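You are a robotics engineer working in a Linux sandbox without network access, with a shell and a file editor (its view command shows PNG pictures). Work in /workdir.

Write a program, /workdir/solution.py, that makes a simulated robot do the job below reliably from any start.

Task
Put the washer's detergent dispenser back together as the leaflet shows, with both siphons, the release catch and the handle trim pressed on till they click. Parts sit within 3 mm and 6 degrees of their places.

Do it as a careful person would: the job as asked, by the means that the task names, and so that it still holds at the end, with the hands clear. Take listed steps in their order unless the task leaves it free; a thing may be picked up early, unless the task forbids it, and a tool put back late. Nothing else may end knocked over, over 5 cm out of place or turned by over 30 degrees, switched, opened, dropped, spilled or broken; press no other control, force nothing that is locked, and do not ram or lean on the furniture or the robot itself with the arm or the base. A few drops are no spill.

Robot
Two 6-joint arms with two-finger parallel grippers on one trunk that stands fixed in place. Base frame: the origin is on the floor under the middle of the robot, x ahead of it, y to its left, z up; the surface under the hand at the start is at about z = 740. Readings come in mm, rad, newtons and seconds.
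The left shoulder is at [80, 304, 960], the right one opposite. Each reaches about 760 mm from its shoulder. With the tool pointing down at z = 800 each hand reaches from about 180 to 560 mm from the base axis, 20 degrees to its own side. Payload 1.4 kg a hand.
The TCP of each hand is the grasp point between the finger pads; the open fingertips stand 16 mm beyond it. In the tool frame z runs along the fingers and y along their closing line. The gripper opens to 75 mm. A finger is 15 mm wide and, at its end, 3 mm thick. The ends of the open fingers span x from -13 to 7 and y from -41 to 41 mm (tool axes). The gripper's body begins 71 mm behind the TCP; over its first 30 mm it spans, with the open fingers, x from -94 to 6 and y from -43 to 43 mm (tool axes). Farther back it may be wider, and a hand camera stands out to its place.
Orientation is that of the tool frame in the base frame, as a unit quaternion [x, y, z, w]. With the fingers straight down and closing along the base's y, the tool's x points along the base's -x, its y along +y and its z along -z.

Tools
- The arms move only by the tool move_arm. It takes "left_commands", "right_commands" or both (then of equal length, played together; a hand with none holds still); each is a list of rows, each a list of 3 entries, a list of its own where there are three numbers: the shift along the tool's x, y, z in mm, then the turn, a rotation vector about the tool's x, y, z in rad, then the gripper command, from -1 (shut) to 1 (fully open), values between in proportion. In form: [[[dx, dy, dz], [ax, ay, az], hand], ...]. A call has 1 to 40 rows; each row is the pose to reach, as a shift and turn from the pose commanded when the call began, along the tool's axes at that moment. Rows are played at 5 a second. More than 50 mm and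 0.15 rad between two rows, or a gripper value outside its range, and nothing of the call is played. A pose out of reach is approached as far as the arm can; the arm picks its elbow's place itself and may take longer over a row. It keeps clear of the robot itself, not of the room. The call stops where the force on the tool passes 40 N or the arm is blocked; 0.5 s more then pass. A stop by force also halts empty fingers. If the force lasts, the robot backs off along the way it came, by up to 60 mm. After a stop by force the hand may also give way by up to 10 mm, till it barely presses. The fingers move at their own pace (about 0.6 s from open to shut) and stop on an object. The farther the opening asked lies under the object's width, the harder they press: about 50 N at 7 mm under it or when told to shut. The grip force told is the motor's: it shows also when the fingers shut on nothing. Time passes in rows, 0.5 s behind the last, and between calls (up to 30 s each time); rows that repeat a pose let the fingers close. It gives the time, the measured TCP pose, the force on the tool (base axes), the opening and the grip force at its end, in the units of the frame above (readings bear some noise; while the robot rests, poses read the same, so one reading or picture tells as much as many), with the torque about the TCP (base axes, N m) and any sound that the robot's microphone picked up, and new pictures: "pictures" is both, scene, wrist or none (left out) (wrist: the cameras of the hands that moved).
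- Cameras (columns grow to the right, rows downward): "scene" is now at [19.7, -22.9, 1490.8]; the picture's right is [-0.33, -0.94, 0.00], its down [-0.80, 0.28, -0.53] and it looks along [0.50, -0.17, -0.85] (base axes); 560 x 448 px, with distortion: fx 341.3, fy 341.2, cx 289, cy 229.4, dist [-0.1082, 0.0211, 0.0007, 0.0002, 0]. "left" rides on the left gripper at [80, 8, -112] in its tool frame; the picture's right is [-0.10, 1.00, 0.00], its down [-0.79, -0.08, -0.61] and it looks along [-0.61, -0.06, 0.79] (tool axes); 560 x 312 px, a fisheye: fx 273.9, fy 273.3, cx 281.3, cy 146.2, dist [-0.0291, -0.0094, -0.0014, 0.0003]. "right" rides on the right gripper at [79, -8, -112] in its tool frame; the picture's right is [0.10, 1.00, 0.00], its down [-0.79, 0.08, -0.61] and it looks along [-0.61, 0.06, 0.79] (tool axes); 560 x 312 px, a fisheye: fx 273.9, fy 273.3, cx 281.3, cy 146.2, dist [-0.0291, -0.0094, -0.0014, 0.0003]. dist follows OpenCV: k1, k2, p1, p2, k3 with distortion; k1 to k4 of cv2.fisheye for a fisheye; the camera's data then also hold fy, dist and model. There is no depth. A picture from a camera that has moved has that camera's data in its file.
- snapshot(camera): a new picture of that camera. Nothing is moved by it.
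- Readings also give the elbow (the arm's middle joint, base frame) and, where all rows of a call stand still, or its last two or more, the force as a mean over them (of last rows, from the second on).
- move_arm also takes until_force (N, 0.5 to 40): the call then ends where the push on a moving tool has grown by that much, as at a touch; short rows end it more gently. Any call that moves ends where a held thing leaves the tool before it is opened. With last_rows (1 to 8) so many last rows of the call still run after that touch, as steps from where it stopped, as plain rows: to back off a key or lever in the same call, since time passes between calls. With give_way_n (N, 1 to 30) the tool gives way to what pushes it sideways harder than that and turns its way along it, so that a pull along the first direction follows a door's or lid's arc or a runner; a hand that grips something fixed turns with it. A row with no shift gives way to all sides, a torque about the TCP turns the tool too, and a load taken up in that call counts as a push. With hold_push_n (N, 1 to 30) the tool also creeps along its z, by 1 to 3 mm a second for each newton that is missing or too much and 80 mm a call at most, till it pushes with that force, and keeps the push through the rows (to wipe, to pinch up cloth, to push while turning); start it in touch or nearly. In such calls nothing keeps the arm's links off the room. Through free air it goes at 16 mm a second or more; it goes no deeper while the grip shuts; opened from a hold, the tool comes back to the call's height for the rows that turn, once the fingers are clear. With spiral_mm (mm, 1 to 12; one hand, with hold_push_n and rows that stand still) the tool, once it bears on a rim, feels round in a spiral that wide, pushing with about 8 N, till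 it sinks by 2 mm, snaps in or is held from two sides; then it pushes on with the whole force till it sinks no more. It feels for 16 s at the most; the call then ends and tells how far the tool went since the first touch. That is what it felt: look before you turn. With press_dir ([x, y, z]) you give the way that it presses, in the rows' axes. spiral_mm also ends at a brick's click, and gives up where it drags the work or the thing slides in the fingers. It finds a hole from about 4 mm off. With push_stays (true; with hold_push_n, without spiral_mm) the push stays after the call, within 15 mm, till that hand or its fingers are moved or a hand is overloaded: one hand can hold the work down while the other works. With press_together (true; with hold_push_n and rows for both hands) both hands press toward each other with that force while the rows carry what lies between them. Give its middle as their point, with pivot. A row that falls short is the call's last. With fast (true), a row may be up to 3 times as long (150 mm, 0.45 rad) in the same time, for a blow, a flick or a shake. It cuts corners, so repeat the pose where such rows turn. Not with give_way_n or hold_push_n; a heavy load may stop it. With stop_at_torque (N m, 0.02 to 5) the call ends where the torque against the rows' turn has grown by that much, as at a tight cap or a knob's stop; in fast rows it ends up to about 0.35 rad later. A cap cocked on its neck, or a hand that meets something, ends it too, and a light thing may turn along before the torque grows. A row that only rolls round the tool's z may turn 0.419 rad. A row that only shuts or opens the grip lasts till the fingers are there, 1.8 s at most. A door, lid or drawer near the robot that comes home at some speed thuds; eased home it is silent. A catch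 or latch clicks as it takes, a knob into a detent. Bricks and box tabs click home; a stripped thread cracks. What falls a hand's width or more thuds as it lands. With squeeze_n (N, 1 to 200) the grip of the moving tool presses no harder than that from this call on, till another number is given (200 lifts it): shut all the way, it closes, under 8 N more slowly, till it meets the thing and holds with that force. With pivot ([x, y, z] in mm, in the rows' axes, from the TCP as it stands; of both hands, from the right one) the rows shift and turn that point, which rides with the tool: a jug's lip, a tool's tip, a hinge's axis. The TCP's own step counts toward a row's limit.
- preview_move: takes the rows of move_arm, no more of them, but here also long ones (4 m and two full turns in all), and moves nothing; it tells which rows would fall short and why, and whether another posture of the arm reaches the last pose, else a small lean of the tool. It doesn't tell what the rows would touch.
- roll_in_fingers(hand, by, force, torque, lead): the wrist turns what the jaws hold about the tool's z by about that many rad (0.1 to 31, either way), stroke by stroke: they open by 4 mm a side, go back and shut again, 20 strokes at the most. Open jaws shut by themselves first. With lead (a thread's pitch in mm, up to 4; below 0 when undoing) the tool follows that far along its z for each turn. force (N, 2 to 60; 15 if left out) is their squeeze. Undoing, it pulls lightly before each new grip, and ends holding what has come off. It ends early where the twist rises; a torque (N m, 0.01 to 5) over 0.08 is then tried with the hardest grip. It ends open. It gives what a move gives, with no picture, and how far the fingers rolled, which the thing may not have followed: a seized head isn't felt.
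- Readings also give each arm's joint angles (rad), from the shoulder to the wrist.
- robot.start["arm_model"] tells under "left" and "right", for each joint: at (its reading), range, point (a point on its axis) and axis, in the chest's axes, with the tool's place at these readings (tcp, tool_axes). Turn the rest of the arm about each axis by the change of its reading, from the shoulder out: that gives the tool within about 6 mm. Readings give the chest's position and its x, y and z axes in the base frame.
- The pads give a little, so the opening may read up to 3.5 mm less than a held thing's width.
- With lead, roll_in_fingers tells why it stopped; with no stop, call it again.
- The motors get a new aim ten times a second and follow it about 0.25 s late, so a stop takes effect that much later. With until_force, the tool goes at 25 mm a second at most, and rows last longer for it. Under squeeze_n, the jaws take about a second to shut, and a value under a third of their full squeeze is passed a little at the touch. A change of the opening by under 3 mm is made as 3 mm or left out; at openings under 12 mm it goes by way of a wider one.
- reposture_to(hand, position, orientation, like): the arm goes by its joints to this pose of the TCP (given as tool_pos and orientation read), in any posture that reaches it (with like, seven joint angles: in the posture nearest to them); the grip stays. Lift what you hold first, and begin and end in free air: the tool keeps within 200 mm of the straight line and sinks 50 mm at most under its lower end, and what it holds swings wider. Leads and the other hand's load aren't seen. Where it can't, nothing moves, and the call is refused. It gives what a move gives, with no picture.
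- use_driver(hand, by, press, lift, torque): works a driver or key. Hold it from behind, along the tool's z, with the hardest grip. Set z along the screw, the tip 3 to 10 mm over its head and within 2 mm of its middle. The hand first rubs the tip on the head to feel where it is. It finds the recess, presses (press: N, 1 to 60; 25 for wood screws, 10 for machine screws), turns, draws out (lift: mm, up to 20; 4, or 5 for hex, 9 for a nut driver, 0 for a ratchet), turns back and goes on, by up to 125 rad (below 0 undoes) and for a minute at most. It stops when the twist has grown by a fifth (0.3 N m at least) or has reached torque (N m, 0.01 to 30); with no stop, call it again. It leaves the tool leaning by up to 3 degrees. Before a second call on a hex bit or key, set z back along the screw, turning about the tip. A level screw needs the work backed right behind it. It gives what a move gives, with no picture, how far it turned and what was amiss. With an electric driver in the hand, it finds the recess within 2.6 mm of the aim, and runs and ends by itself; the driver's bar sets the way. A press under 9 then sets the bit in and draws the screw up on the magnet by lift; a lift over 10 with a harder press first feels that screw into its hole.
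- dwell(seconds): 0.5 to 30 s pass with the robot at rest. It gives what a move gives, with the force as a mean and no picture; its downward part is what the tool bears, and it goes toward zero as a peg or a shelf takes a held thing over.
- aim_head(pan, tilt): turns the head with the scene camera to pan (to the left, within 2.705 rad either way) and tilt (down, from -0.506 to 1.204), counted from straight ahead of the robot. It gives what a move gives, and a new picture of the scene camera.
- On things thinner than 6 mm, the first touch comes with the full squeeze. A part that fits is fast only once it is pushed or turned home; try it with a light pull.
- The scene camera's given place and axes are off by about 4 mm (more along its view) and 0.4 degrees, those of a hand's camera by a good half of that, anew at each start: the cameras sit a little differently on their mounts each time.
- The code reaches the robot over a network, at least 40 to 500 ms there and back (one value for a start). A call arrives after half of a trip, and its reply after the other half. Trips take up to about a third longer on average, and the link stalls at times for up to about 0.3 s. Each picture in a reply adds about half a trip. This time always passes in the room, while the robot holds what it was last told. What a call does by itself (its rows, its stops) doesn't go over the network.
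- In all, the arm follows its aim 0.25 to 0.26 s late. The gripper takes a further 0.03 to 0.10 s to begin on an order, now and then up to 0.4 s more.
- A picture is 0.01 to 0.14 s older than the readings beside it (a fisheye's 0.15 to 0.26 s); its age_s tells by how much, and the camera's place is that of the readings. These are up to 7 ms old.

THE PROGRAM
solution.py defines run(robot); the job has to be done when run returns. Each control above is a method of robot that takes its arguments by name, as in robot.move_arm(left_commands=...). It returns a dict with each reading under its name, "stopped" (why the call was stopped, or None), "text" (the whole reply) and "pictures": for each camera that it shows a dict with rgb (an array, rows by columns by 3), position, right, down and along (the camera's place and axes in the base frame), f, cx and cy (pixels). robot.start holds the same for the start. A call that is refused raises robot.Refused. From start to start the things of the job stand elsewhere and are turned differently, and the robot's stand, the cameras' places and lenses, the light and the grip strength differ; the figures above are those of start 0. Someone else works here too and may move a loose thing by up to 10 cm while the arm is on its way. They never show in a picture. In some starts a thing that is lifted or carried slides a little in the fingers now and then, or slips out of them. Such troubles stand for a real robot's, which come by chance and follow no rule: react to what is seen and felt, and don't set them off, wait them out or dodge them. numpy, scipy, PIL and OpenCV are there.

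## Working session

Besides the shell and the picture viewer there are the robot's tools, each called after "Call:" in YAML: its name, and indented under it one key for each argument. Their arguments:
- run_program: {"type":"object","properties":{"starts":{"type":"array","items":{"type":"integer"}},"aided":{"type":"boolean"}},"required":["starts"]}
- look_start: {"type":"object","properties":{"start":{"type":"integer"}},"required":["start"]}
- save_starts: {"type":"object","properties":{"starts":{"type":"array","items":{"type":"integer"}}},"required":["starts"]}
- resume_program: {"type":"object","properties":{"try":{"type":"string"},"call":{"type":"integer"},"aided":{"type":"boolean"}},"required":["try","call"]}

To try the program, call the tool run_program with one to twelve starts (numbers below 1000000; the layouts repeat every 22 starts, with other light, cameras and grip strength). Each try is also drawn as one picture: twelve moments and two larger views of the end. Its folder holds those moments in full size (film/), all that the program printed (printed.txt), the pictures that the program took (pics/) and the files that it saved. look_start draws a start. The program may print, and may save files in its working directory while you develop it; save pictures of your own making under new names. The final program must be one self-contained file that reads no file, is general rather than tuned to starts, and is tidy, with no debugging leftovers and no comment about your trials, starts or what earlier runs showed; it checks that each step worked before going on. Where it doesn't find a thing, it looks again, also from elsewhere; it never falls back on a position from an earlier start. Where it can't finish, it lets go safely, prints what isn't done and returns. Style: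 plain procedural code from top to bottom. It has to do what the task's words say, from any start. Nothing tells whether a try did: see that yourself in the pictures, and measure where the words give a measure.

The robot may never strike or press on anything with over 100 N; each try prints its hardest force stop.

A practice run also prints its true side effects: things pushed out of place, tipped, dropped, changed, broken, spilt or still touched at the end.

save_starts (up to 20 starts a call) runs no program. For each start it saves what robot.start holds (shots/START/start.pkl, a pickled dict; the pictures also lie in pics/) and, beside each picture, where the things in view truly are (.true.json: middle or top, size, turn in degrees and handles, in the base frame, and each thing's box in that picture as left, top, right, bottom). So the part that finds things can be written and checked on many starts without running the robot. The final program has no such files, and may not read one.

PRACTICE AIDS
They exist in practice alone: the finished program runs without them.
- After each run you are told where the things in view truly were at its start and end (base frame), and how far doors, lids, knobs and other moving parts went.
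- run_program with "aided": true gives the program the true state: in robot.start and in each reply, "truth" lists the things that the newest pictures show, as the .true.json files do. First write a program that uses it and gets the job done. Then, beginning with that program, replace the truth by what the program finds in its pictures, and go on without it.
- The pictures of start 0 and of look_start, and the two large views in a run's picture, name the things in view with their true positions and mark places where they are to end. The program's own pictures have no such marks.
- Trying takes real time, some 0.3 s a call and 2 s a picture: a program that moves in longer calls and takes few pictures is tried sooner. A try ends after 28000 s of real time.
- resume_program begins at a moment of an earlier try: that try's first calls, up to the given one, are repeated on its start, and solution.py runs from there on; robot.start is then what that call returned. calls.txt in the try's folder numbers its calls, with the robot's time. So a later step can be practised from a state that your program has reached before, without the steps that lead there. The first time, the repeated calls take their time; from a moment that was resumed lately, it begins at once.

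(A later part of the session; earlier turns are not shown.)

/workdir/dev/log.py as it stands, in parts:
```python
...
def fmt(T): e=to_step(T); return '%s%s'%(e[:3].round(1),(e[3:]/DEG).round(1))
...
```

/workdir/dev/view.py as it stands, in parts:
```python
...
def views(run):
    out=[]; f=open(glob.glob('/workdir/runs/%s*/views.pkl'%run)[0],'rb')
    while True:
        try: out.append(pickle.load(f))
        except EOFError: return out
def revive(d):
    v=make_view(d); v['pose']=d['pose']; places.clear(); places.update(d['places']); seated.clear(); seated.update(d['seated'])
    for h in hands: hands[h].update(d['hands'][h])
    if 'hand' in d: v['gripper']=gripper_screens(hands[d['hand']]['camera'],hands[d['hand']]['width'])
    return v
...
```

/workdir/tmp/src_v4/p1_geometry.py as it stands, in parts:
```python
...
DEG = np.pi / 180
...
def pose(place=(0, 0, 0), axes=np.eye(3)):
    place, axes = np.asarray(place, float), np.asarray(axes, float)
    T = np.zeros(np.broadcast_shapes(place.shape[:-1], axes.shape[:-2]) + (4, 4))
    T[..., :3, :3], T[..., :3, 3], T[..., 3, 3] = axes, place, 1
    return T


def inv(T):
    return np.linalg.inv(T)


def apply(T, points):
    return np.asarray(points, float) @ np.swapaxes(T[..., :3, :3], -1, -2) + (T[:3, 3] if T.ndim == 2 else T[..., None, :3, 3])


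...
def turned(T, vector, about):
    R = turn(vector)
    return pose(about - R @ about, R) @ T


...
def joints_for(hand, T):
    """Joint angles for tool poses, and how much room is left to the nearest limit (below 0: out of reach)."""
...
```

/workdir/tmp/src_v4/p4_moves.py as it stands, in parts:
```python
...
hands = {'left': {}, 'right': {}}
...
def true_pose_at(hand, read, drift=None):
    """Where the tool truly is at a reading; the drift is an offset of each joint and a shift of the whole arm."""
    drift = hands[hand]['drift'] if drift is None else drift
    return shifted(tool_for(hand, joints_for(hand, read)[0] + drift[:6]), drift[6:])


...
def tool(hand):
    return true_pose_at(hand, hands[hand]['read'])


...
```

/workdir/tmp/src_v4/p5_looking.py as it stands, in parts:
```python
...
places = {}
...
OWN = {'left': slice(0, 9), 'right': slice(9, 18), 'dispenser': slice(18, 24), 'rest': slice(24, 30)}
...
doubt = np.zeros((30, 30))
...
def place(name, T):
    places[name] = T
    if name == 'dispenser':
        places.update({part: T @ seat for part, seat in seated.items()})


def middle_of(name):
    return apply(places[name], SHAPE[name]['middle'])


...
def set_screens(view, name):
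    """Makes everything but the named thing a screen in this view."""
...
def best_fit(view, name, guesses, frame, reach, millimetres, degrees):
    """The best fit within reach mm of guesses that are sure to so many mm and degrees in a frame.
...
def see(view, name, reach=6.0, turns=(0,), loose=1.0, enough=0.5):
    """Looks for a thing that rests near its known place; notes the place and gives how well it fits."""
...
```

View /workdir/start0/pics/000_scene.png

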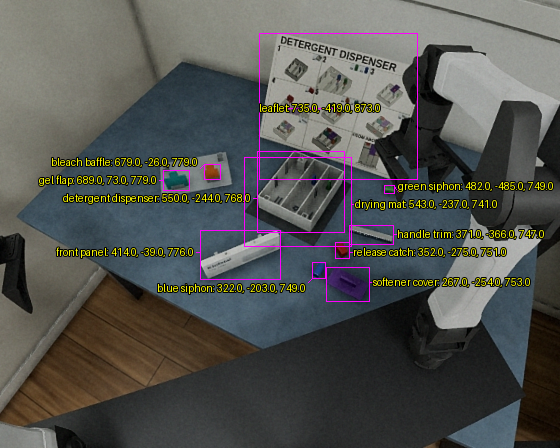

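```bash
cd /workdir && grep -n "plan release catch" -A42 runs/028_start227/printed.txt | cut -c1-190 | tail -48
```

```text
96-  pick 0.59 [26.7  2.9 44. ][ 2.  -0.1  1.8] anchor [-1.3 -2.4 -2.7]
97-#53   pick 0.04 [ 2.4 -2.1 18.3][ 0.5 -0.6  0. ] anchor [-1.3 -2.4 -2.7]
98-#54 inspect blue siphon left 0.93 [391.9  16.2 749.1] [1. 0. 0.]
99-#55 mouth blue siphon 0.0 1.18
--
235:#140 plan release catch 1.1 left w30+24 lean 0->0 skew 0 roll -1->-95 m 0.93 0.39 to SEAT up [-0.  0.  1.] yaw -109 gap 9
236-  pick 0.99 [-5.1 -1.8 47.1][-0.1 -0.7  0.5] anchor [2.8 0.9 0.5]
237-#141   pick 0.97 [ 3.   1.1 21.8][0.1 0.6 0.3] anchor [3.1 0.5 0.5]
238-#142   pick 0.92 [-0.2  1.4 -0.5][-0.1  0.2  0.4] anchor [2.7 0.5 0.5]
239-#143   shut 29.3 [-1.1  0.  -1.3][ 0.   0.2 -0. ]
240-  lifted 0.93 29.3 [-1.  0. -1.][ 0.   0.1 -0. ]
241-#144   ins 0.89 0.91 [-0.6  1.7 39.3] [0.5 0.1 0.6] hand 29.3 [0.  0.1 0.3][-0. -0. -0.]
242-#145   ins 0.84 0.93 [ 1.1 -1.1 16.2] [ 0.1  0.2 -0.1] hand 29.3 [0.  0.1 0.3][-0. -0. -0.]
243-#146   ins 0.86 0.95 [ 1.2 -2.8 14.5] [ 0.1 -0.3 -0.4] hand 29.3 [ 0.  -0.   0.3][ 0. -0. -0.]
244-#147   ins 0.85 0.93 [-0.3  0.1 13.7] [ 0.  -0.2 -0.3] hand 29.3 [0.  0.1 0.3][ 0. -0. -0.]
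245-#148   tap [0. 0.] [0.4 2.4 7.7] level 7.0
246-  ins 0.83 0.93 [-2.3  1.2 15.4] [-0.5 -0.1  1.9] hand 29.3 [0.  0.1 0.3][ 0. -0. -0.]
247-#149   ins 0.85 0.95 [ 0.5 -1.1 14.5] [0.  0.1 0.1] hand 29.3 [0.  0.1 0.3][ 0. -0. -0.]
248-#150   tap [ 0. -1.] [ 0.8 -1.2  1. ] level 7.7
249-  ins 0.81 0.69 [ 0.5 -1.3 -0. ] [-0.7 -0.8  2.6] hand 29.3 [ 0.1 -0.   0.4][ 0.  0. -0.]
250-#151 #152   press 5 [ 0.1 -1.   3.3] [ 0.8  0.8 -1.3] False
251-  press 8 [1.9 0.1 8.3] [-1.5  2.  -1.9] False
252-  press 10 [-0.4  0.4  8.6] [-0.2 -0.7 -2.2] False
253-  press 12 [ 1.4 -1.2 10.9] [ 0.6  1.4 -2.6] False
254-  press 15 [ 0.1 -0.3 13.8] [-1.1  0.9 -3.4] False
255-   >> heard: snap [-2.4  1.7 14. ] t=1218
256-  press 18 [-2.4  1.7 14. ] [-0.3 -0.6 -4.5] True
257-  home? release catch 0.90 [ 0.1  0.2 -0. ][ 0.  -0.   5.3]
258-#153 SEATED release catch clicked True t=1224
259-inspect gel flap left 0.95 [534.5 431.1 779.5] [0. 0. 1.]
260-#154 plan gel flap 0.3 left w4+24 lean 10->9 skew 0 roll 59->-14 m 0.35 0.90 to SEAT up [-0.  0.  1.] yaw 62 gap 9
261-  pick 0.89 [ 2.5  1.3 50.7][-0.3 -0.3 -0.2] anchor [ 0.3  0.4 -0.1]
262-#155   pick 0.86 [ 1.4  0.9 21.1][-0.2  0.3 -0.4] anchor [-0.4  0.8  0.1]
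263-#156   pick 0.95 [-0.3 -1.2 -0.4][ 0.1 -0.2  0.1] anchor [-0.4  0.8 -0.5]
264-#157   shut 3.1 [-0.6 -0.  -1.4][-0.  -0.3 -0. ]
265-  lifted 0.97 3.1 [-0.6 -0.3 -1.5][ 0.1 -0.4 -0. ]
266-#158   ins 0.93 0.92 [-2.8  4.1 79. ] [ 0.6 -0.1  0.9] hand 3.1 [-0.2 -0.3 -0.4][ 0.  -0.3 -0. ]
267-#159   ins 0.93 0.93 [-0.2 -1.5 52.4] [ 0.1  0.  -0.3] hand 3.1 [-0.1 -0.3 -0.3][ 0.  -0.3 -0.1]
268-#160   ins 0.93 0.95 [ 1.1 -2.2 52.4] [ 0.  -0.1 -0.5] hand 3.1 [-0.1 -0.3 -0.3][ 0.  -0.3 -0. ]
269-#161   ins 0.93 0.95 [ 1.1 -2.4 51.9] [ 0.1  0.  -0.2] hand 3.1 [-0.1 -0.3 -0.3][-0.  -0.3 -0. ]
270-#162   ins 0.92 0.91 [-0.2  0.8 51.1] [-0.1 -0.   0.2] hand 3.1 [-0.1 -0.3 -0.3][-0.  -0.3 -0. ]
271-#163   tap [0. 0.] [ 0.6  0.  37.2] level 45.0
272-  ins 0.96 0.90 [-0.4 -0.1  0.1] [-0.4  0.3  0.2] hand 3.1 [ 0.  -0.2 -0.3][ 0. -0. -0.]
273-#164   home? gel flap 0.92 [ 1.4 -0.4  0.4][-0.  -0.  -0.5]
274-#165 SEATED gel flap clicked False t=1276
275-inspect bleach baffle left 0.86 [511.4 332.5 779.1] [0. 0. 1.]
276-#166 plan bleach baffle 0.2 left w4+24 lean 10->9 skew 0 roll 70->-8 m 0.60 0.51 to SEAT up [-0. -0.  1.] yaw 62 gap 9
277-  pick 0.96 [ 3.4  0.5 50.6][-0.4 -0.4 -0.9] anchor [ 0.3  0.4 -0.2]
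```

```bash
cd /workdir && head -75 runs/028_start234/printed.txt | cut -c1-170; cat tmp/mv.py
```

```text
room leaflet 0.93 [820.7 338.4 869.6]
room dispenser 0.76 [547.7 244.1 765. ]
room front panel 0.88 [300.4 284.1 776.5]
room rest 0.99 [538.7 506.2 750. ]
room gel flap 0.89 [533.1 568.5 778.5]
room bleach baffle 0.87 [476.6 484.5 778.5]
room softener cover 0.97 [656.5  12.2 753. ]
room release catch 1.00 [711.8 -84.4 751. ]
room blue siphon 0.96 [551.6  -9.1 749. ]
room green siphon 0.89 [341.  -93.3 749. ]
room handle trim 1.00 [480.2  66.5 747. ]
#0 work pose: stay 131.2 move 24.1 there 22.6
left w4+24 lean 10->10 skew 0 roll 6->-83 m 0.66 0.61 to [460. 240.] up [0. 0. 1.] yaw -90 gap 24
calib left dispenser 1 [543.5 241.  741.6] [-0.   0.2  0.2  0.2 -2.2  0. ] [2.9 6.4 2.1]
#1 calib left dispenser 2 [542.  241.4 742.4] [-0.2  0.3  0.1  0.2 -2.4 -0.6] [2.  5.5 1.6]
#2 calib left rest 3 [535.6 507.9 738.9] [-0.2  0.3  0.1  0.2 -2.5 -0.5] [2.4 5.9 3.5]
#3 calib left rest 4 [535.8 507.9 738.8] [-0.2  0.5  0.1  0.1 -2.8 -0.9] [1.9 6.3 4.8]
#4 calib left dispenser 5 [543.4 239.8 743.9] [-0.1  0.1  0.5  0.1 -2.8 -1.2] [3.5 6.4 3.8]
#5   pick 0.94 [ 9.1 -5.8 47.6][-0.   0.2  0.2] anchor [-3.9 -4.4  3.1]
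#6   pick 0.92 [ 4.5 -0.7 17.9][-0.1  0.2 -0.2] anchor [-4.8 -4.6  3.9]
#7   pick 0.92 [-0.  -0.5 -1.7][-0.1  0.  -0.3] anchor [-5.3 -4.5  4.3]
#8   pick 0.92 [-0.2  1.7  2.3][ 0.2 -0.3  0. ] anchor [-5.1 -3.3  4. ]
#9   pick 0.94 [-0.8  0.8 -0.9][ 0.2 -0.  -0.1] anchor [-4.9 -2.6  4.4]
#10   shut 6.2 [-1.6 -0.  -2.2][-0.  -0.2  0. ]
  lifted 0.95 6.2 [-1.4 -1.6 -2.2][ 0.4 -0.2  0.5]
#11   over spot 0.94 6.2 [ 0.2 -1.7 -0. ][0.4 0.1 0.6]
#12   down [ 0.7 -0.6  4.6][-0.1 -0.  -0.3]
#13 inspect dispenser left 0.99 [459.4 241.8 767.9] [ 0. -0.  1.]
#14 work pose: stay 22.3 move 23.7 there 22.3
calib right dispenser 0 [459.4 241.8 740. ] [0. 0. 0. 0. 0. 0.] [0. 0. 0.]
#15 calib right dispenser 0 [459.4 241.8 740. ] [0. 0. 0. 0. 0. 0.] [0. 0. 0.]
#16 calib right rest 0 [535.8 508.4 739. ] [0. 0. 0. 0. 0. 0.] [0. 0. 0.]
#17 calib right rest 0 [535.8 508.4 739. ] [0. 0. 0. 0. 0. 0.] [0. 0. 0.]
#18 calib right dispenser 0 [459.4 241.8 740. ] [0. 0. 0. 0. 0. 0.] [0. 0. 0.]
#19 calib right dispenser 0 [459.4 241.8 740. ] [0. 0. 0. 0. 0. 0.] [0. 0. 0.]
#20 calib right dispenser 0 [459.4 241.8 740. ] [0. 0. 0. 0. 0. 0.] [0. 0. 0.]
#21 inspect blue siphon right 0.78 [531.5 -29.8 748.4] [1. 0. 0.]
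#22 mouth blue siphon 35.0 0.89
plan blue siphon 6.1 right w18+24 lean 20->20 skew 0 roll 6->-73 m 0.31 0.78 to [ 430. -198.] up [1. 0. 0.] yaw 0 gap 24
calib right dispenser 0 [459.4 241.8 740. ] [0. 0. 0. 0. 0. 0.] [0. 0. 0.]
#23 calib right dispenser 0 [459.4 241.8 740. ] [0. 0. 0. 0. 0. 0.] [0. 0. 0.]
#24 calib right rest 0 [535.8 508.4 739. ] [0. 0. 0. 0. 0. 0.] [0. 0. 0.]
#25 calib right rest 0 [535.8 508.4 739. ] [0. 0. 0. 0. 0. 0.] [0. 0. 0.]
#26 calib right dispenser 0 [459.4 241.8 740. ] [0. 0. 0. 0. 0. 0.] [0. 0. 0.]
#27 calib right dispenser 0 [459.4 241.8 740. ] [0. 0. 0. 0. 0. 0.] [0. 0. 0.]
#28 calib right dispenser 0 [459.4 241.8 740. ] [0. 0. 0. 0. 0. 0.] [0. 0. 0.]
#29   pick 0.60 [ 9.5 -9.4 45.7][ 1.  -0.   1.4] anchor [ 0.9 -6.9 -1.3]
#30   pick 0.45 [ 6.2  1.3 23.8][-0.1  0.1  1.1] anchor [ 1.7 -6.5 -1.5]
#31   pick 0.26 [ 0.4 -0.8  0.5][0.  0.  0.2] anchor [ 1.7 -6.5 -1.5]
#32   shut 0.0 [-0.4 -0.  -0.6][-0.   0.3  0. ]
calib right dispenser 0 [459.4 241.8 740. ] [0. 0. 0. 0. 0. 0.] [0. 0. 0.]
#33 calib right dispenser 0 [459.4 241.8 740. ] [0. 0. 0. 0. 0. 0.] [0. 0. 0.]
#34 calib right rest 0 [535.8 508.4 739. ] [0. 0. 0. 0. 0. 0.] [0. 0. 0.]
#35 calib right rest 0 [535.8 508.4 739. ] [0. 0. 0. 0. 0. 0.] [0. 0. 0.]
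#36 calib right dispenser 0 [459.4 241.8 740. ] [0. 0. 0. 0. 0. 0.] [0. 0. 0.]
#37 calib right dispenser 0 [459.4 241.8 740. ] [0. 0. 0. 0. 0. 0.] [0. 0. 0.]
#38 calib right dispenser 0 [459.4 241.8 740. ] [0. 0. 0. 0. 0. 0.] [0. 0. 0.]
#39 inspect blue siphon right 0.67 [537.9 -36.3 748.1] [ 1. -0.  0.]
#40 mouth blue siphon 35.0 1.00
plan blue siphon 6.1 right w18+24 lean 20->20 skew 0 roll 6->-73 m 0.29 0.78 to [ 430. -198.] up [1. 0. 0.] yaw 0 gap 24
calib right dispenser 0 [459.4 241.8 740. ] [0. 0. 0. 0. 0. 0.] [0. 0. 0.]
#41 calib right dispenser 0 [459.4 241.8 740. ] [0. 0. 0. 0. 0. 0.] [0. 0. 0.]
#42 calib right rest 0 [535.8 508.4 739. ] [0. 0. 0. 0. 0. 0.] [0. 0. 0.]
#43 calib right rest 0 [535.8 508.4 739. ] [0. 0. 0. 0. 0. 0.] [0. 0. 0.]
#44 calib right dispenser 0 [459.4 241.8 740. ] [0. 0. 0. 0. 0. 0.] [0. 0. 0.]
#45 calib right dispenser 0 [459.4 241.8 740. ] [0. 0. 0. 0. 0. 0.] [0. 0. 0.]
#46 calib right dispenser 0 [459.4 241.8 740. ] [0. 0. 0. 0. 0. 0.] [0. 0. 0.]
#47   pick 0.59 [ 8.4 -1.5 47.5][ 0.8 -0.3  1.5] anchor [-0.8  1.4 -0.7]
#48   pick 0.16 [ 5.6  1.4 22.7][0.1 0.4 0.6] anchor [-0.8  1.4 -0.7]
#49 calib right dispenser 0 [459.4 241.8 740. ] [0. 0. 0. 0. 0. 0.] [0. 0. 0.]
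#50 calib right dispenser 0 [459.4 241.8 740. ] [0. 0. 0. 0. 0. 0.] [0. 0. 0.]
#51 calib right rest 0 [535.8 508.4 739. ] [0. 0. 0. 0. 0. 0.] [0. 0. 0.]
#52 calib right rest 0 [535.8 508.4 739. ] [0. 0. 0. 0. 0. 0.] [0. 0. 0.]
#53 calib right dispenser 0 [459.4 241.8 740. ] [0. 0. 0. 0. 0. 0.] [0. 0. 0.]
#54 calib right dispenser 0 [459.4 241.8 740. ] [0. 0. 0. 0. 0. 0.] [0. 0. 0.]
import sys; A=sys.argv; __name__='x'; exec(open('/workdir/dev/view.py').read())
# mv.py size cols RUN:idx,idx:name[%*!] ...
ims=[]; cache={}
for a in A[3:]:
    run,idx,spec=a.split(':'); raw=spec.endswith('!'); spec=spec.rstrip('!'); full=spec.endswith('*'); pad=45 if spec.endswith('%') else 14; spec=spec.rstrip('*%')
    if run not in cache: cache={run:views(run.replace('_','_start'))}
    for i in idx.split(','):
        v=revive(cache[run][int(i)]); ims.append(show(v,[named(k) for k in spec.split('+')],int(A[1]),'%s %s %s'%(run,i,v['tag']),raw,full,pad))
cv2.imwrite('/workdir/tmp/v.png',tile(ims,int(A[2])))
```

```bash
cd /workdir && cat dev/view.py | head -60; python tmp/mv.py 420 4 '028_234:15,16,17,18,19,20,21,22:dispenser*'; python - <<'E'
import sys; sys.argv=['x']; __name__='x'; exec(open('/workdir/dev/view.py').read())
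V=views('028_start234')
for i in range(15,23):
    v=revive(V[i]); print(i,v['tag'],[int(np.linalg.norm(middle_of(n)-v['pose'][:3,3])) for n in('dispenser','rest','front panel')],v['pose'][:3,3].round(),(joints_for('right',hands['right']['read'])[0]).round(2))
E
```

```text
"""view.py RUN size cols idx[:name[+name]][r]...   r = raw (no overlay); name 'full' = whole picture"""
exec(open('/workdir/dev/off.py').read())
def views(run):
    out=[]; f=open(glob.glob('/workdir/runs/%s*/views.pkl'%run)[0],'rb')
    while True:
        try: out.append(pickle.load(f))
        except EOFError: return out
def revive(d):
    v=make_view(d); v['pose']=d['pose']; places.clear(); places.update(d['places']); seated.clear(); seated.update(d['seated'])
    for h in hands: hands[h].update(d['hands'][h])
    if 'hand' in d: v['gripper']=gripper_screens(hands[d['hand']]['camera'],hands[d['hand']]['width'])
    return v
def named(k): return [n for n in SHAPE if k in n][0]
def show(v,names,size,label,raw=False,full=False,pad=14):
    px=[]
    for n in names:
        set_screens(v,n); px.append(outline(v,n,inv(v['pose'])@places[n])[1:4:2])
    c=project(v,apply(inv(v['pose'])@places[names[0]],SHAPE[names[0]]['corners'])); W=np.array(v['rgb'].shape[1::-1])
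    lo=np.clip(c.min(0)-pad,0,W-20).astype(int); hi=np.clip(c.max(0)+pad,lo+20,W).astype(int)
    if full: lo,hi=np.array([0,0]),W
    sc=min(size/(hi-lo).max(),7)
    im=(255*(v['rgb'][lo[1]:hi[1],lo[0]:hi[0],::-1]/255.)**.65).astype(np.uint8); im=cv2.resize(im,None,fx=sc,fy=sc,interpolation=cv2.INTER_CUBIC)
    for p,b in px*(not raw):
        for u,k in zip(((p-lo+.5)*sc-.5).round().astype(int),b):
            if 0<=u[0]<im.shape[1] and 0<=u[1]<im.shape[0]: im[u[1],u[0]]=(0,255,255) if k else (255,255,0)
    if v['model']=='fisheye': im=im[::-1,::-1].copy()
    cv2.putText(im,label,(2,12),0,.45,(0,255,255),1); return im
if __name__=='__main__':
    V=views(sys.argv[1]); ims=[]
    for a in sys.argv[4:]:
        idx,spec=a.split(':'); raw=spec.endswith('!'); spec=spec.rstrip('!'); full=spec.endswith('*'); pad=45 if spec.endswith('%') else 14; spec=spec.rstrip('*%')
        for i in idx.split(','):
            v=revive(V[int(i)]); ims.append(show(v,[named(k) for k in spec.split('+')],int(sys.argv[2]),'%s %s'%(i,v['tag']),raw,full,pad))
    cv2.imwrite('/workdir/tmp/v.png',tile(ims,int(sys.argv[3])))
15 calib [263, 481, 334] [483.  89. 978.] [ 0.95  1.    0.88  0.74  1.58 -1.55]
16 calib [262, 443, 203] [293. 206. 964.] [0.92 0.97 0.96 0.69 1.56 1.55]
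17 calib [215, 453, 202] [337. 132. 905.] [ 1.02  1.09  0.72  0.54  1.56 -0.01]
18 calib [215, 453, 202] [337. 132. 905.] [ 1.02  1.09  0.72  0.54  1.56 -0.01]
19 calib [309, 550, 369] [454.  12. 973.] [ 0.91  0.59  1.7   0.07  1.55 -1.59]
20 calib [314, 543, 289] [299.  77. 979.] [0.72 0.67 1.64 0.12 1.07 1.39]
21 calib [256, 466, 253] [358. 144. 979.] [0.74 1.18 0.64 0.91 1.13 1.38]
22 inspect [318, 576, 358] [403. -20. 938.] [0.51 0.99 0.91 0.99 1.56 0.76]
```

View /workdir/tmp/v.png

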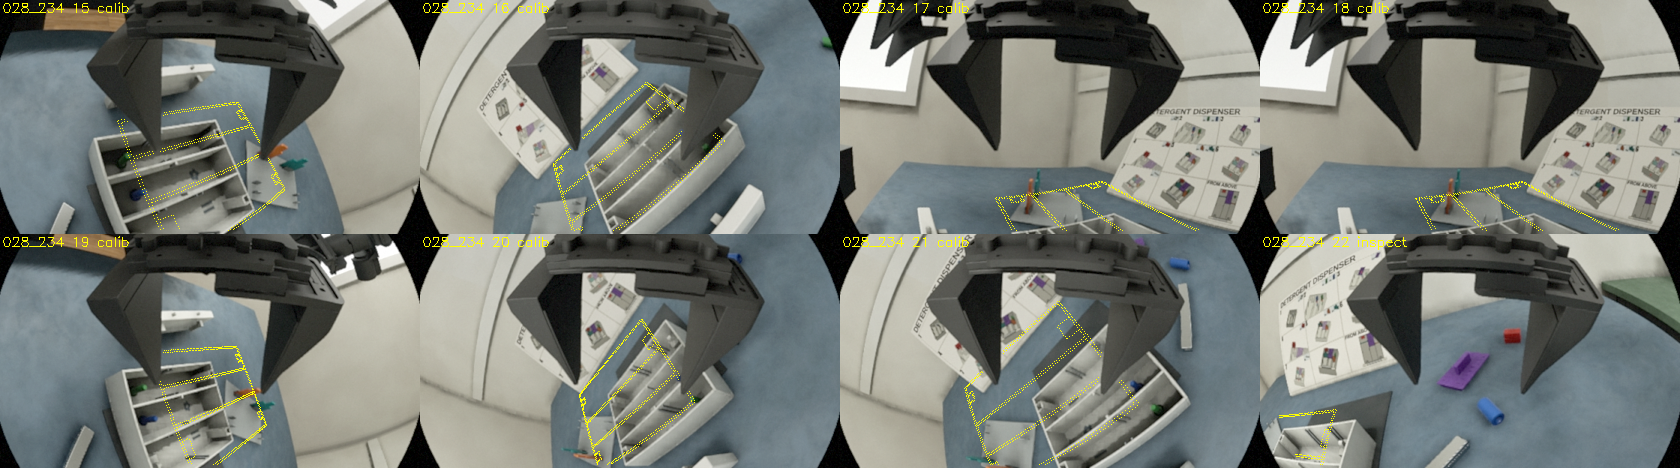

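```bash
cd /workdir
grep -h "^\(#[0-9]* \)*calib .* 5 " runs/027_*/printed.txt runs/028_*/printed.txt | sed 's/^\(#[0-9]* \)*//' | awk -F'[][]' '{print $4, "|", $6}' | python -c "
import sys,numpy as np
a=np.array([[float(x) for x in l.replace('|','').split()] for l in sys.stdin]); np.set_printoptions(precision=1,suppress=True)
print(len(a),a.mean(0),a.std(0),np.abs(a).max(0))"
grep -n "stopped" runs/02[2-8]_*/printed.txt | grep -v "blocked\|touch" | sed 's/printed.txt//' | cut -c1-200
```

```text
43 [-0.   0.5  0.3  0.7  0.3 -0.4  5.9  0.7  3.9] [0.3 0.6 0.5 1.4 1.5 2.1 8.5 3.9 4.2] [ 0.8  1.8  1.5  4.7  3.7  5.4 27.5  9.7 12. ]
runs/027_start204/:242:#149    >> stopped in row 21 (left hand): the held thing left the tool; the commanded pose is now the measured one [-2.4  1.4  1.3] t=876
runs/027_start213/:85:#48    >> heard: thud | stopped in row 26 (right hand): the held thing left the tool; the commanded pose is now the measured one [ 0.8 -0.4  0. ] t=362
runs/028_start231/:177:#109    >> stopped in row 11 (right hand): the held thing left the tool; the commanded pose is now the measured one [ 0.   0.1 -0.8] t=738
runs/028_start232/:214:#127    >> stopped in row 4 (left hand): the held thing left the tool; the commanded pose is now the measured one [0.1 0.1 0.3] t=745
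runs/028_start238/:53:#27    >> heard: thud | stopped in row 39 (right hand): the held thing left the tool; the commanded pose is now the measured one [-0.2 -0.3 -0.3] t=245
runs/028_start238/:292:   >> stopped in row 6 (left hand): the held thing left the tool; the commanded pose is now the measured one [-0.2  0.2  0.1] t=1129
```

```bash
cd /workdir && for a in 027_start204:242 027_start213:85 028_start231:177 028_start232:214 028_start238:53 028_start238:292; do f=${a%:*}; n=${a#*:}; echo "== $f"; head -$n runs/$f/printed.txt | grep "plan \|w4+24 lean" | tail -1 | cut -c1-130; tail -n +$((n+1)) runs/$f/printed.txt | grep -v "  pick\|  ins\|press" | head -7 | cut -c1-130; done
```

```text
== 027_start204
#143 plan front panel 2.7 left w16+24 lean 29->29 skew 0 roll -36->-94 m 0.13 0.40 to [346.  87.] up [0. 0. 1.] yaw 149 gap 24
LOST front panel 0.0
#150 inspect front panel left 0.81 [342.2  89.8 775.9] [-0. -0.  1.]
#151 plan front panel 0.5 right w16+24 lean 10->11 skew 0 roll -9->25 m 0.44 0.80 to SEAT up [ 0. -0.  1.] yaw 71 gap 9
#154   shut 15.5 [-0.2 -0.  -1.4][-0. -0.  0.]
  lifted 0.92 15.5 [-0.4 -0.  -2.4][-0.1 -0.2 -0.2]
#155     slid? 0.68 0.87 [ 1.  -0.   3.5][ 0.1 -0.7 -0.2]
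#159   tap [0. 0.] [ 0.2 -0.4 11.4] level 20.0
== 027_start213
plan green siphon 1.2 right w18+24 lean 10->10 skew 0 roll 62->18 m 0.92 1.03 to SEAT up [ 0. -0.  1.] yaw -160 gap 9
PUT BACK green siphon
LOST green siphon 0.0
#49 inspect green siphon right 0.99 [ 418.5 -140.   749.2] [ 1.  0. -0.]
#50 mouth green siphon 35.0 0.18
inspect green siphon right 0.95 [ 417.8 -139.7  748.7] [ 1. -0.  0.]
#51 mouth green siphon 35.0 1.46
plan green siphon 5.7 right w18+24 lean 0->0 skew 0 roll 30->102 m 0.74 0.27 to [ 304. -300.] up [1. 0. 0.] yaw 149 gap 24
== 028_start231
#105 plan release catch 1.2 right w30+24 lean 0->0 skew 0 roll 12->-77 m 0.77 0.61 to SEAT up [-0. -0.  1.] yaw 110 gap 9
PUT BACK release catch
LOST release catch 0.0
#110 inspect release catch right 0.73 [ 389.9 -211.6  749.5] [0. 1. 0.]
#111 inspect release catch right 0.97 [ 388.6 -211.   749.3] [-0.  1.  0.]
#112 plan release catch 4.7 right w30+24 lean 49->-40 skew 0 roll -10->44 m 0.27 0.44 to [ 385. -225.] up [0. 0. 1.] yaw -60 gap 2
#116   shut 29.0 [ 1.7 -0.   0. ][-0.   0.3 -0. ]
    slid? 0.83 0.81 [np.int64(24), np.int64(24)] [-0.6 -0.  -0.9][-0.  -0.1  0.1]
== 028_start232
#121 plan front panel 3.5 left w16+26 lean -22->-10 skew 20 roll -98->10 m 0.11 0.48 to SEAT up [0. 0. 1.] yaw -70 gap 9
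PUT BACK front panel
LOST front panel 0.0
   >> left hand out of reach, approached as far as the arm can: row 4 (row 4: the arm can't take that pose from this posture; shor
#128 inspect front panel left 0.95 [647.5 483.8 776.4] [ 0. -0.  1.]
#129 plan front panel 3.5 left w16+31 lean -22->-10 skew 22 roll -106->10 m 0.17 0.48 to SEAT up [0. 0. 1.] yaw -70 gap 9
#132   shut 15.6 [-1.9 -0.   0.1][-0.   1.6  0. ]
    slid? 0.54 0.73 [np.int64(28), np.int64(22)] [ 1.7 -0.4  1.8][-0.2 -0.4  0.4]
== 028_start238
plan blue siphon 4.7 right w18+24 lean 49->-39 skew 0 roll -87->64 m 0.54 0.68 to [ 295. -360.] up [0. 0. 1.] yaw -30 gap 24
LOST blue siphon 0.0
#28 inspect blue siphon right 0.11 [ 281.9 -265.5  749. ] [ 1.  0. -0.]
#29 inspect blue siphon right 1.00 [ 420.  -295.6  749. ] [ 1. -0.  0.]
#30 mouth blue siphon 0.0 0.21
inspect blue siphon right 0.95 [ 424.3 -294.5  749. ] [1. 0. 0.]
#31 mouth blue siphon 35.0 0.24
plan blue siphon 6.0 right w18+23 lean 49->-39 skew 14 roll -35->65 m 0.54 0.67 to [ 295. -360.] up [0. 0. 1.] yaw -30 gap 24
== 028_start238
#176 plan front panel 0.4 left w16+24 lean 0->0 skew 0 roll -107->78 m 0.18 0.63 to SEAT up [-0.  0.  1.] yaw -50 gap 9
inspect front panel left 0.67 [562.7 231.3 775.1] [ 0. -0.  1.]
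#182 plan front panel 0.5 left w16+24 lean 0->0 skew 0 roll -108->78 m 0.16 0.63 to SEAT up [-0.  0.  1.] yaw -50 gap 9
#185   shut 15.4 [-0.7  0.   0.5][0. 0. 0.]
    slid? 0.80 0.85 [np.int64(50), np.int64(50)] [-0.4  0.1  0.5][0.2 0.2 0.1]
  lifted 0.80 15.4 [-1.   0.2  0.5][0.1 0.2 0.1]
#188     slid? 0.66 0.45 [np.int64(50), np.int64(53)] [2.1 0.5 4.4][-0.1  0.   0.7]
#189     slid? 0.67 0.51 [np.int64(50), np.int64(53)] [2.1 0.5 4.5][-0.3 -0.   0.7]
```

```bash
cd /workdir && cat dev/off.py | head -20; cat > tmp/w1.py <<'E'
import sys,time,zlib; A=sys.argv; __name__='x'; exec(open('/workdir/dev/view.py').read())
def vagueness(hand, point):
    state, local = hands[hand], apply(inv(tool(hand)), point)
    rates = np.array([apply(true_pose_at(hand, state['read'], state['drift'] + nudge), local) - point for nudge in np.eye(9) * 1e-4]) / 1e-4
    return np.sqrt(np.trace(rates.T @ doubt[OWN[hand], OWN[hand]] @ rates))
V=views('028_start234')
for i in (15,16,19,20,21):
  for reach,turns,loose in((80,(-8,-4,0,4,8),8),(80,(-6,0,6),6),(60,(-6,0,6),8)):
    v=revive(V[i]); doubt[:]=V[i]['doubt']; P=places['dispenser']; t=time.time()
    f=see(v,'dispenser',reach,turns,loose,0.3); print(i,reach,'vague %.1f'%vagueness('right',middle_of('dispenser')),'fit %.2f'%f,fmt(inv(P)@places['dispenser']),'%.1fs'%(time.time()-t))
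E
python tmp/w1.py
```

```text
import glob,json,pickle,time,sys
for _f in sorted(glob.glob('/workdir/src/p*.py')): exec(compile(open(_f).read(),_f,'exec'))
exec(open('/workdir/dev/log.py').read())
np.set_printoptions(precision=2,suppress=True,linewidth=170)
def load(f):
    p=json.load(open(f[:-4]+'.json')); p['rgb']=cv2.imread(f)[...,::-1].copy(); p['file']=f; return p
def tile(ims,cols):
    H=max(i.shape[0] for i in ims); W=max(i.shape[1] for i in ims)
    ims=[np.pad(i,((0,H-i.shape[0]),(0,W-i.shape[1]),(0,0))) for i in ims]
    while len(ims)%cols: ims.append(np.zeros_like(ims[0]))
    return np.vstack([np.hstack(ims[i:i+cols]) for i in range(0,len(ims),cols)])
def overlay(view,items,size=330,label='',full=False):
    px=[outline(view,n,T)[1:4:2] for n,T in items]; allp=np.vstack([p[0] for p in px]+[np.zeros((0,2))])
    if len(allp)==0 or full: allp=np.array([[0,0],view['rgb'].shape[1::-1]])
    lo=np.maximum(allp.min(0)-12,0).astype(int); hi=np.minimum(allp.max(0)+12,view['rgb'].shape[1::-1]).astype(int)
    sc=min(size/(hi-lo).max(),6)
    im=(255*(view['rgb'][lo[1]:hi[1],lo[0]:hi[0],::-1]/255.)**.7).astype(np.uint8)
    im=cv2.resize(im,None,fx=sc,fy=sc,interpolation=cv2.INTER_CUBIC)
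    for p,b in px:
        for u,k in zip(((p-lo+.5)*sc-.5).round().astype(int),b):
15 80 vague 20.9 fit 0.48 [ -3.8   1.1 -32.3][ 6.5 -5.3  0.1] 0.6s
15 80 vague 20.8 fit 0.50 [ -3.9   2.1 -32.1][ 6.4 -5.3  0.1] 0.6s
15 60 vague 20.9 fit 0.48 [ -3.8   1.2 -32.3][ 6.5 -5.3  0.1] 0.6s
16 80 vague 19.8 fit 0.43 [-44.2  35.4 -11.9][5.9 5.9 0.7] 0.6s
16 80 vague 19.7 fit 0.32 [-13.   13.3   8.6][ 4.2 -1.5  2.1] 0.6s
16 60 vague 19.8 fit 0.33 [-13.9  13.6   8. ][ 4.5 -1.2  1.9] 0.6s
19 80 vague 22.0 fit 0.60 [ -4.5  16.8 -45.6][ 6.2 -5.4  0.1] 0.6s
19 80 vague 22.1 fit 0.58 [ -4.5  12.6 -46. ][ 6.1 -5.4  0.1] 0.6s
19 60 vague 21.4 fit 0.96 [ -4.6  33.2 -43.9][ 6.2 -5.4  0.1] 0.6s
20 80 vague 20.3 fit 0.27 [0. 0. 0.][ 0. -0.  0.] 0.6s
20 80 vague 18.9 fit 0.33 [ 17.2  38.5 -10.8][5.  6.1 1.4] 0.6s
20 60 vague 18.9 fit 0.34 [ 17.   38.6 -10.9][5.1 6.3 1.4] 0.6s
21 80 vague 18.6 fit 0.24 [0. 0. 0.][ 0. -0.  0.] 0.6s
21 80 vague 18.6 fit 0.21 [0. 0. 0.][ 0. -0.  0.] 0.6s
21 60 vague 18.6 fit 0.20 [0. 0. 0.][ 0. -0.  0.] 0.6s
```

```bash
cd /workdir && cat > tmp/w1.py <<'E'
import sys,time,zlib; A=sys.argv; __name__='x'; exec(open('/workdir/dev/view.py').read())
V=views('028_start234')
def wide(view,name,step,reach):
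    set_screens(view,name)
    guesses=[turned(places[name], (np.array(k)-2)*step*DEG, view['pose'][:3,3]) for k in np.ndindex(5,5,5)]
    return best_fit(view,name,guesses,pose(middle_of(name)),reach,12,3)
for i in (15,16,19,20,21,22):
  for step,reach in((4,20),(4,30),(3.5,25)):
    v=revive(V[i]); P=places['dispenser']; t=time.time()
    T,f,_=wide(v,'dispenser',step,reach); place('dispenser',T); f2=see(v,'dispenser',14,(-4,0,4),3,.75)
    print(i,step,reach,'fit %.2f %.2f'%(f,f2),fmt(inv(P)@places['dispenser']),'%.1fs'%(time.time()-t))
E
python tmp/w1.py
```

```text
15 4 20 fit 0.94 0.94 [ -4.1  35.2 -28.6][ 6.4 -5.2  0.1] 1.4s
15 4 30 fit 0.94 0.94 [ -4.1  35.2 -28.6][ 6.4 -5.2  0.1] 1.5s
15 3.5 25 fit 0.94 0.94 [ -4.1  35.2 -28.6][ 6.4 -5.2  0.1] 1.4s
16 4 20 fit 0.51 0.52 [ 33.5  25.2 -40.6][ 5.4 -6.9  0.7] 2.0s
16 4 30 fit 0.51 0.52 [ 34.7  25.9 -39.3][ 5.  -7.4  0.9] 1.9s
16 3.5 25 fit 0.52 0.51 [ 43.9  31.5 -28. ][  2.5 -10.7   2.5] 1.9s
19 4 20 fit 0.96 0.96 [ -4.6  33.2 -43.9][ 6.2 -5.4  0.1] 1.3s
19 4 30 fit 0.96 0.96 [ -4.6  33.2 -43.9][ 6.2 -5.4  0.1] 1.4s
19 3.5 25 fit 0.96 0.96 [ -4.6  33.2 -43.9][ 6.2 -5.4  0.1] 1.4s
20 4 20 fit 0.91 0.91 [  5.1  24.1 -38.5][ 4.7 -7.1  1. ] 1.4s
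20 4 30 fit 0.91 0.91 [  5.1  24.1 -38.5][ 4.7 -7.1  1. ] 1.5s
20 3.5 25 fit 0.91 0.91 [  5.1  24.1 -38.5][ 4.7 -7.1  1. ] 1.4s
21 4 20 fit 0.29 0.28 [ -4.8  46.3 -14.2][ 9.9 -0.9  1.6] 1.9s
21 4 30 fit 0.33 0.34 [ 29.9  50.5 -24.5][11.4 -2.7  1.6] 1.9s
21 3.5 25 fit 0.34 0.34 [ 29.9  50.5 -24.6][11.3 -2.6  1.6] 1.9s
22 4 20 fit 0.83 0.84 [  7.1  18.9 -17. ][ 3.5 -7.9 -0.3] 1.8s
22 4 30 fit 0.83 0.84 [  6.7  18.8 -17.6][ 3.7 -7.8 -0.5] 1.8s
22 3.5 25 fit 0.84 0.84 [  7.2  19.1 -16.7][ 3.6 -8.  -0.4] 1.8s
```

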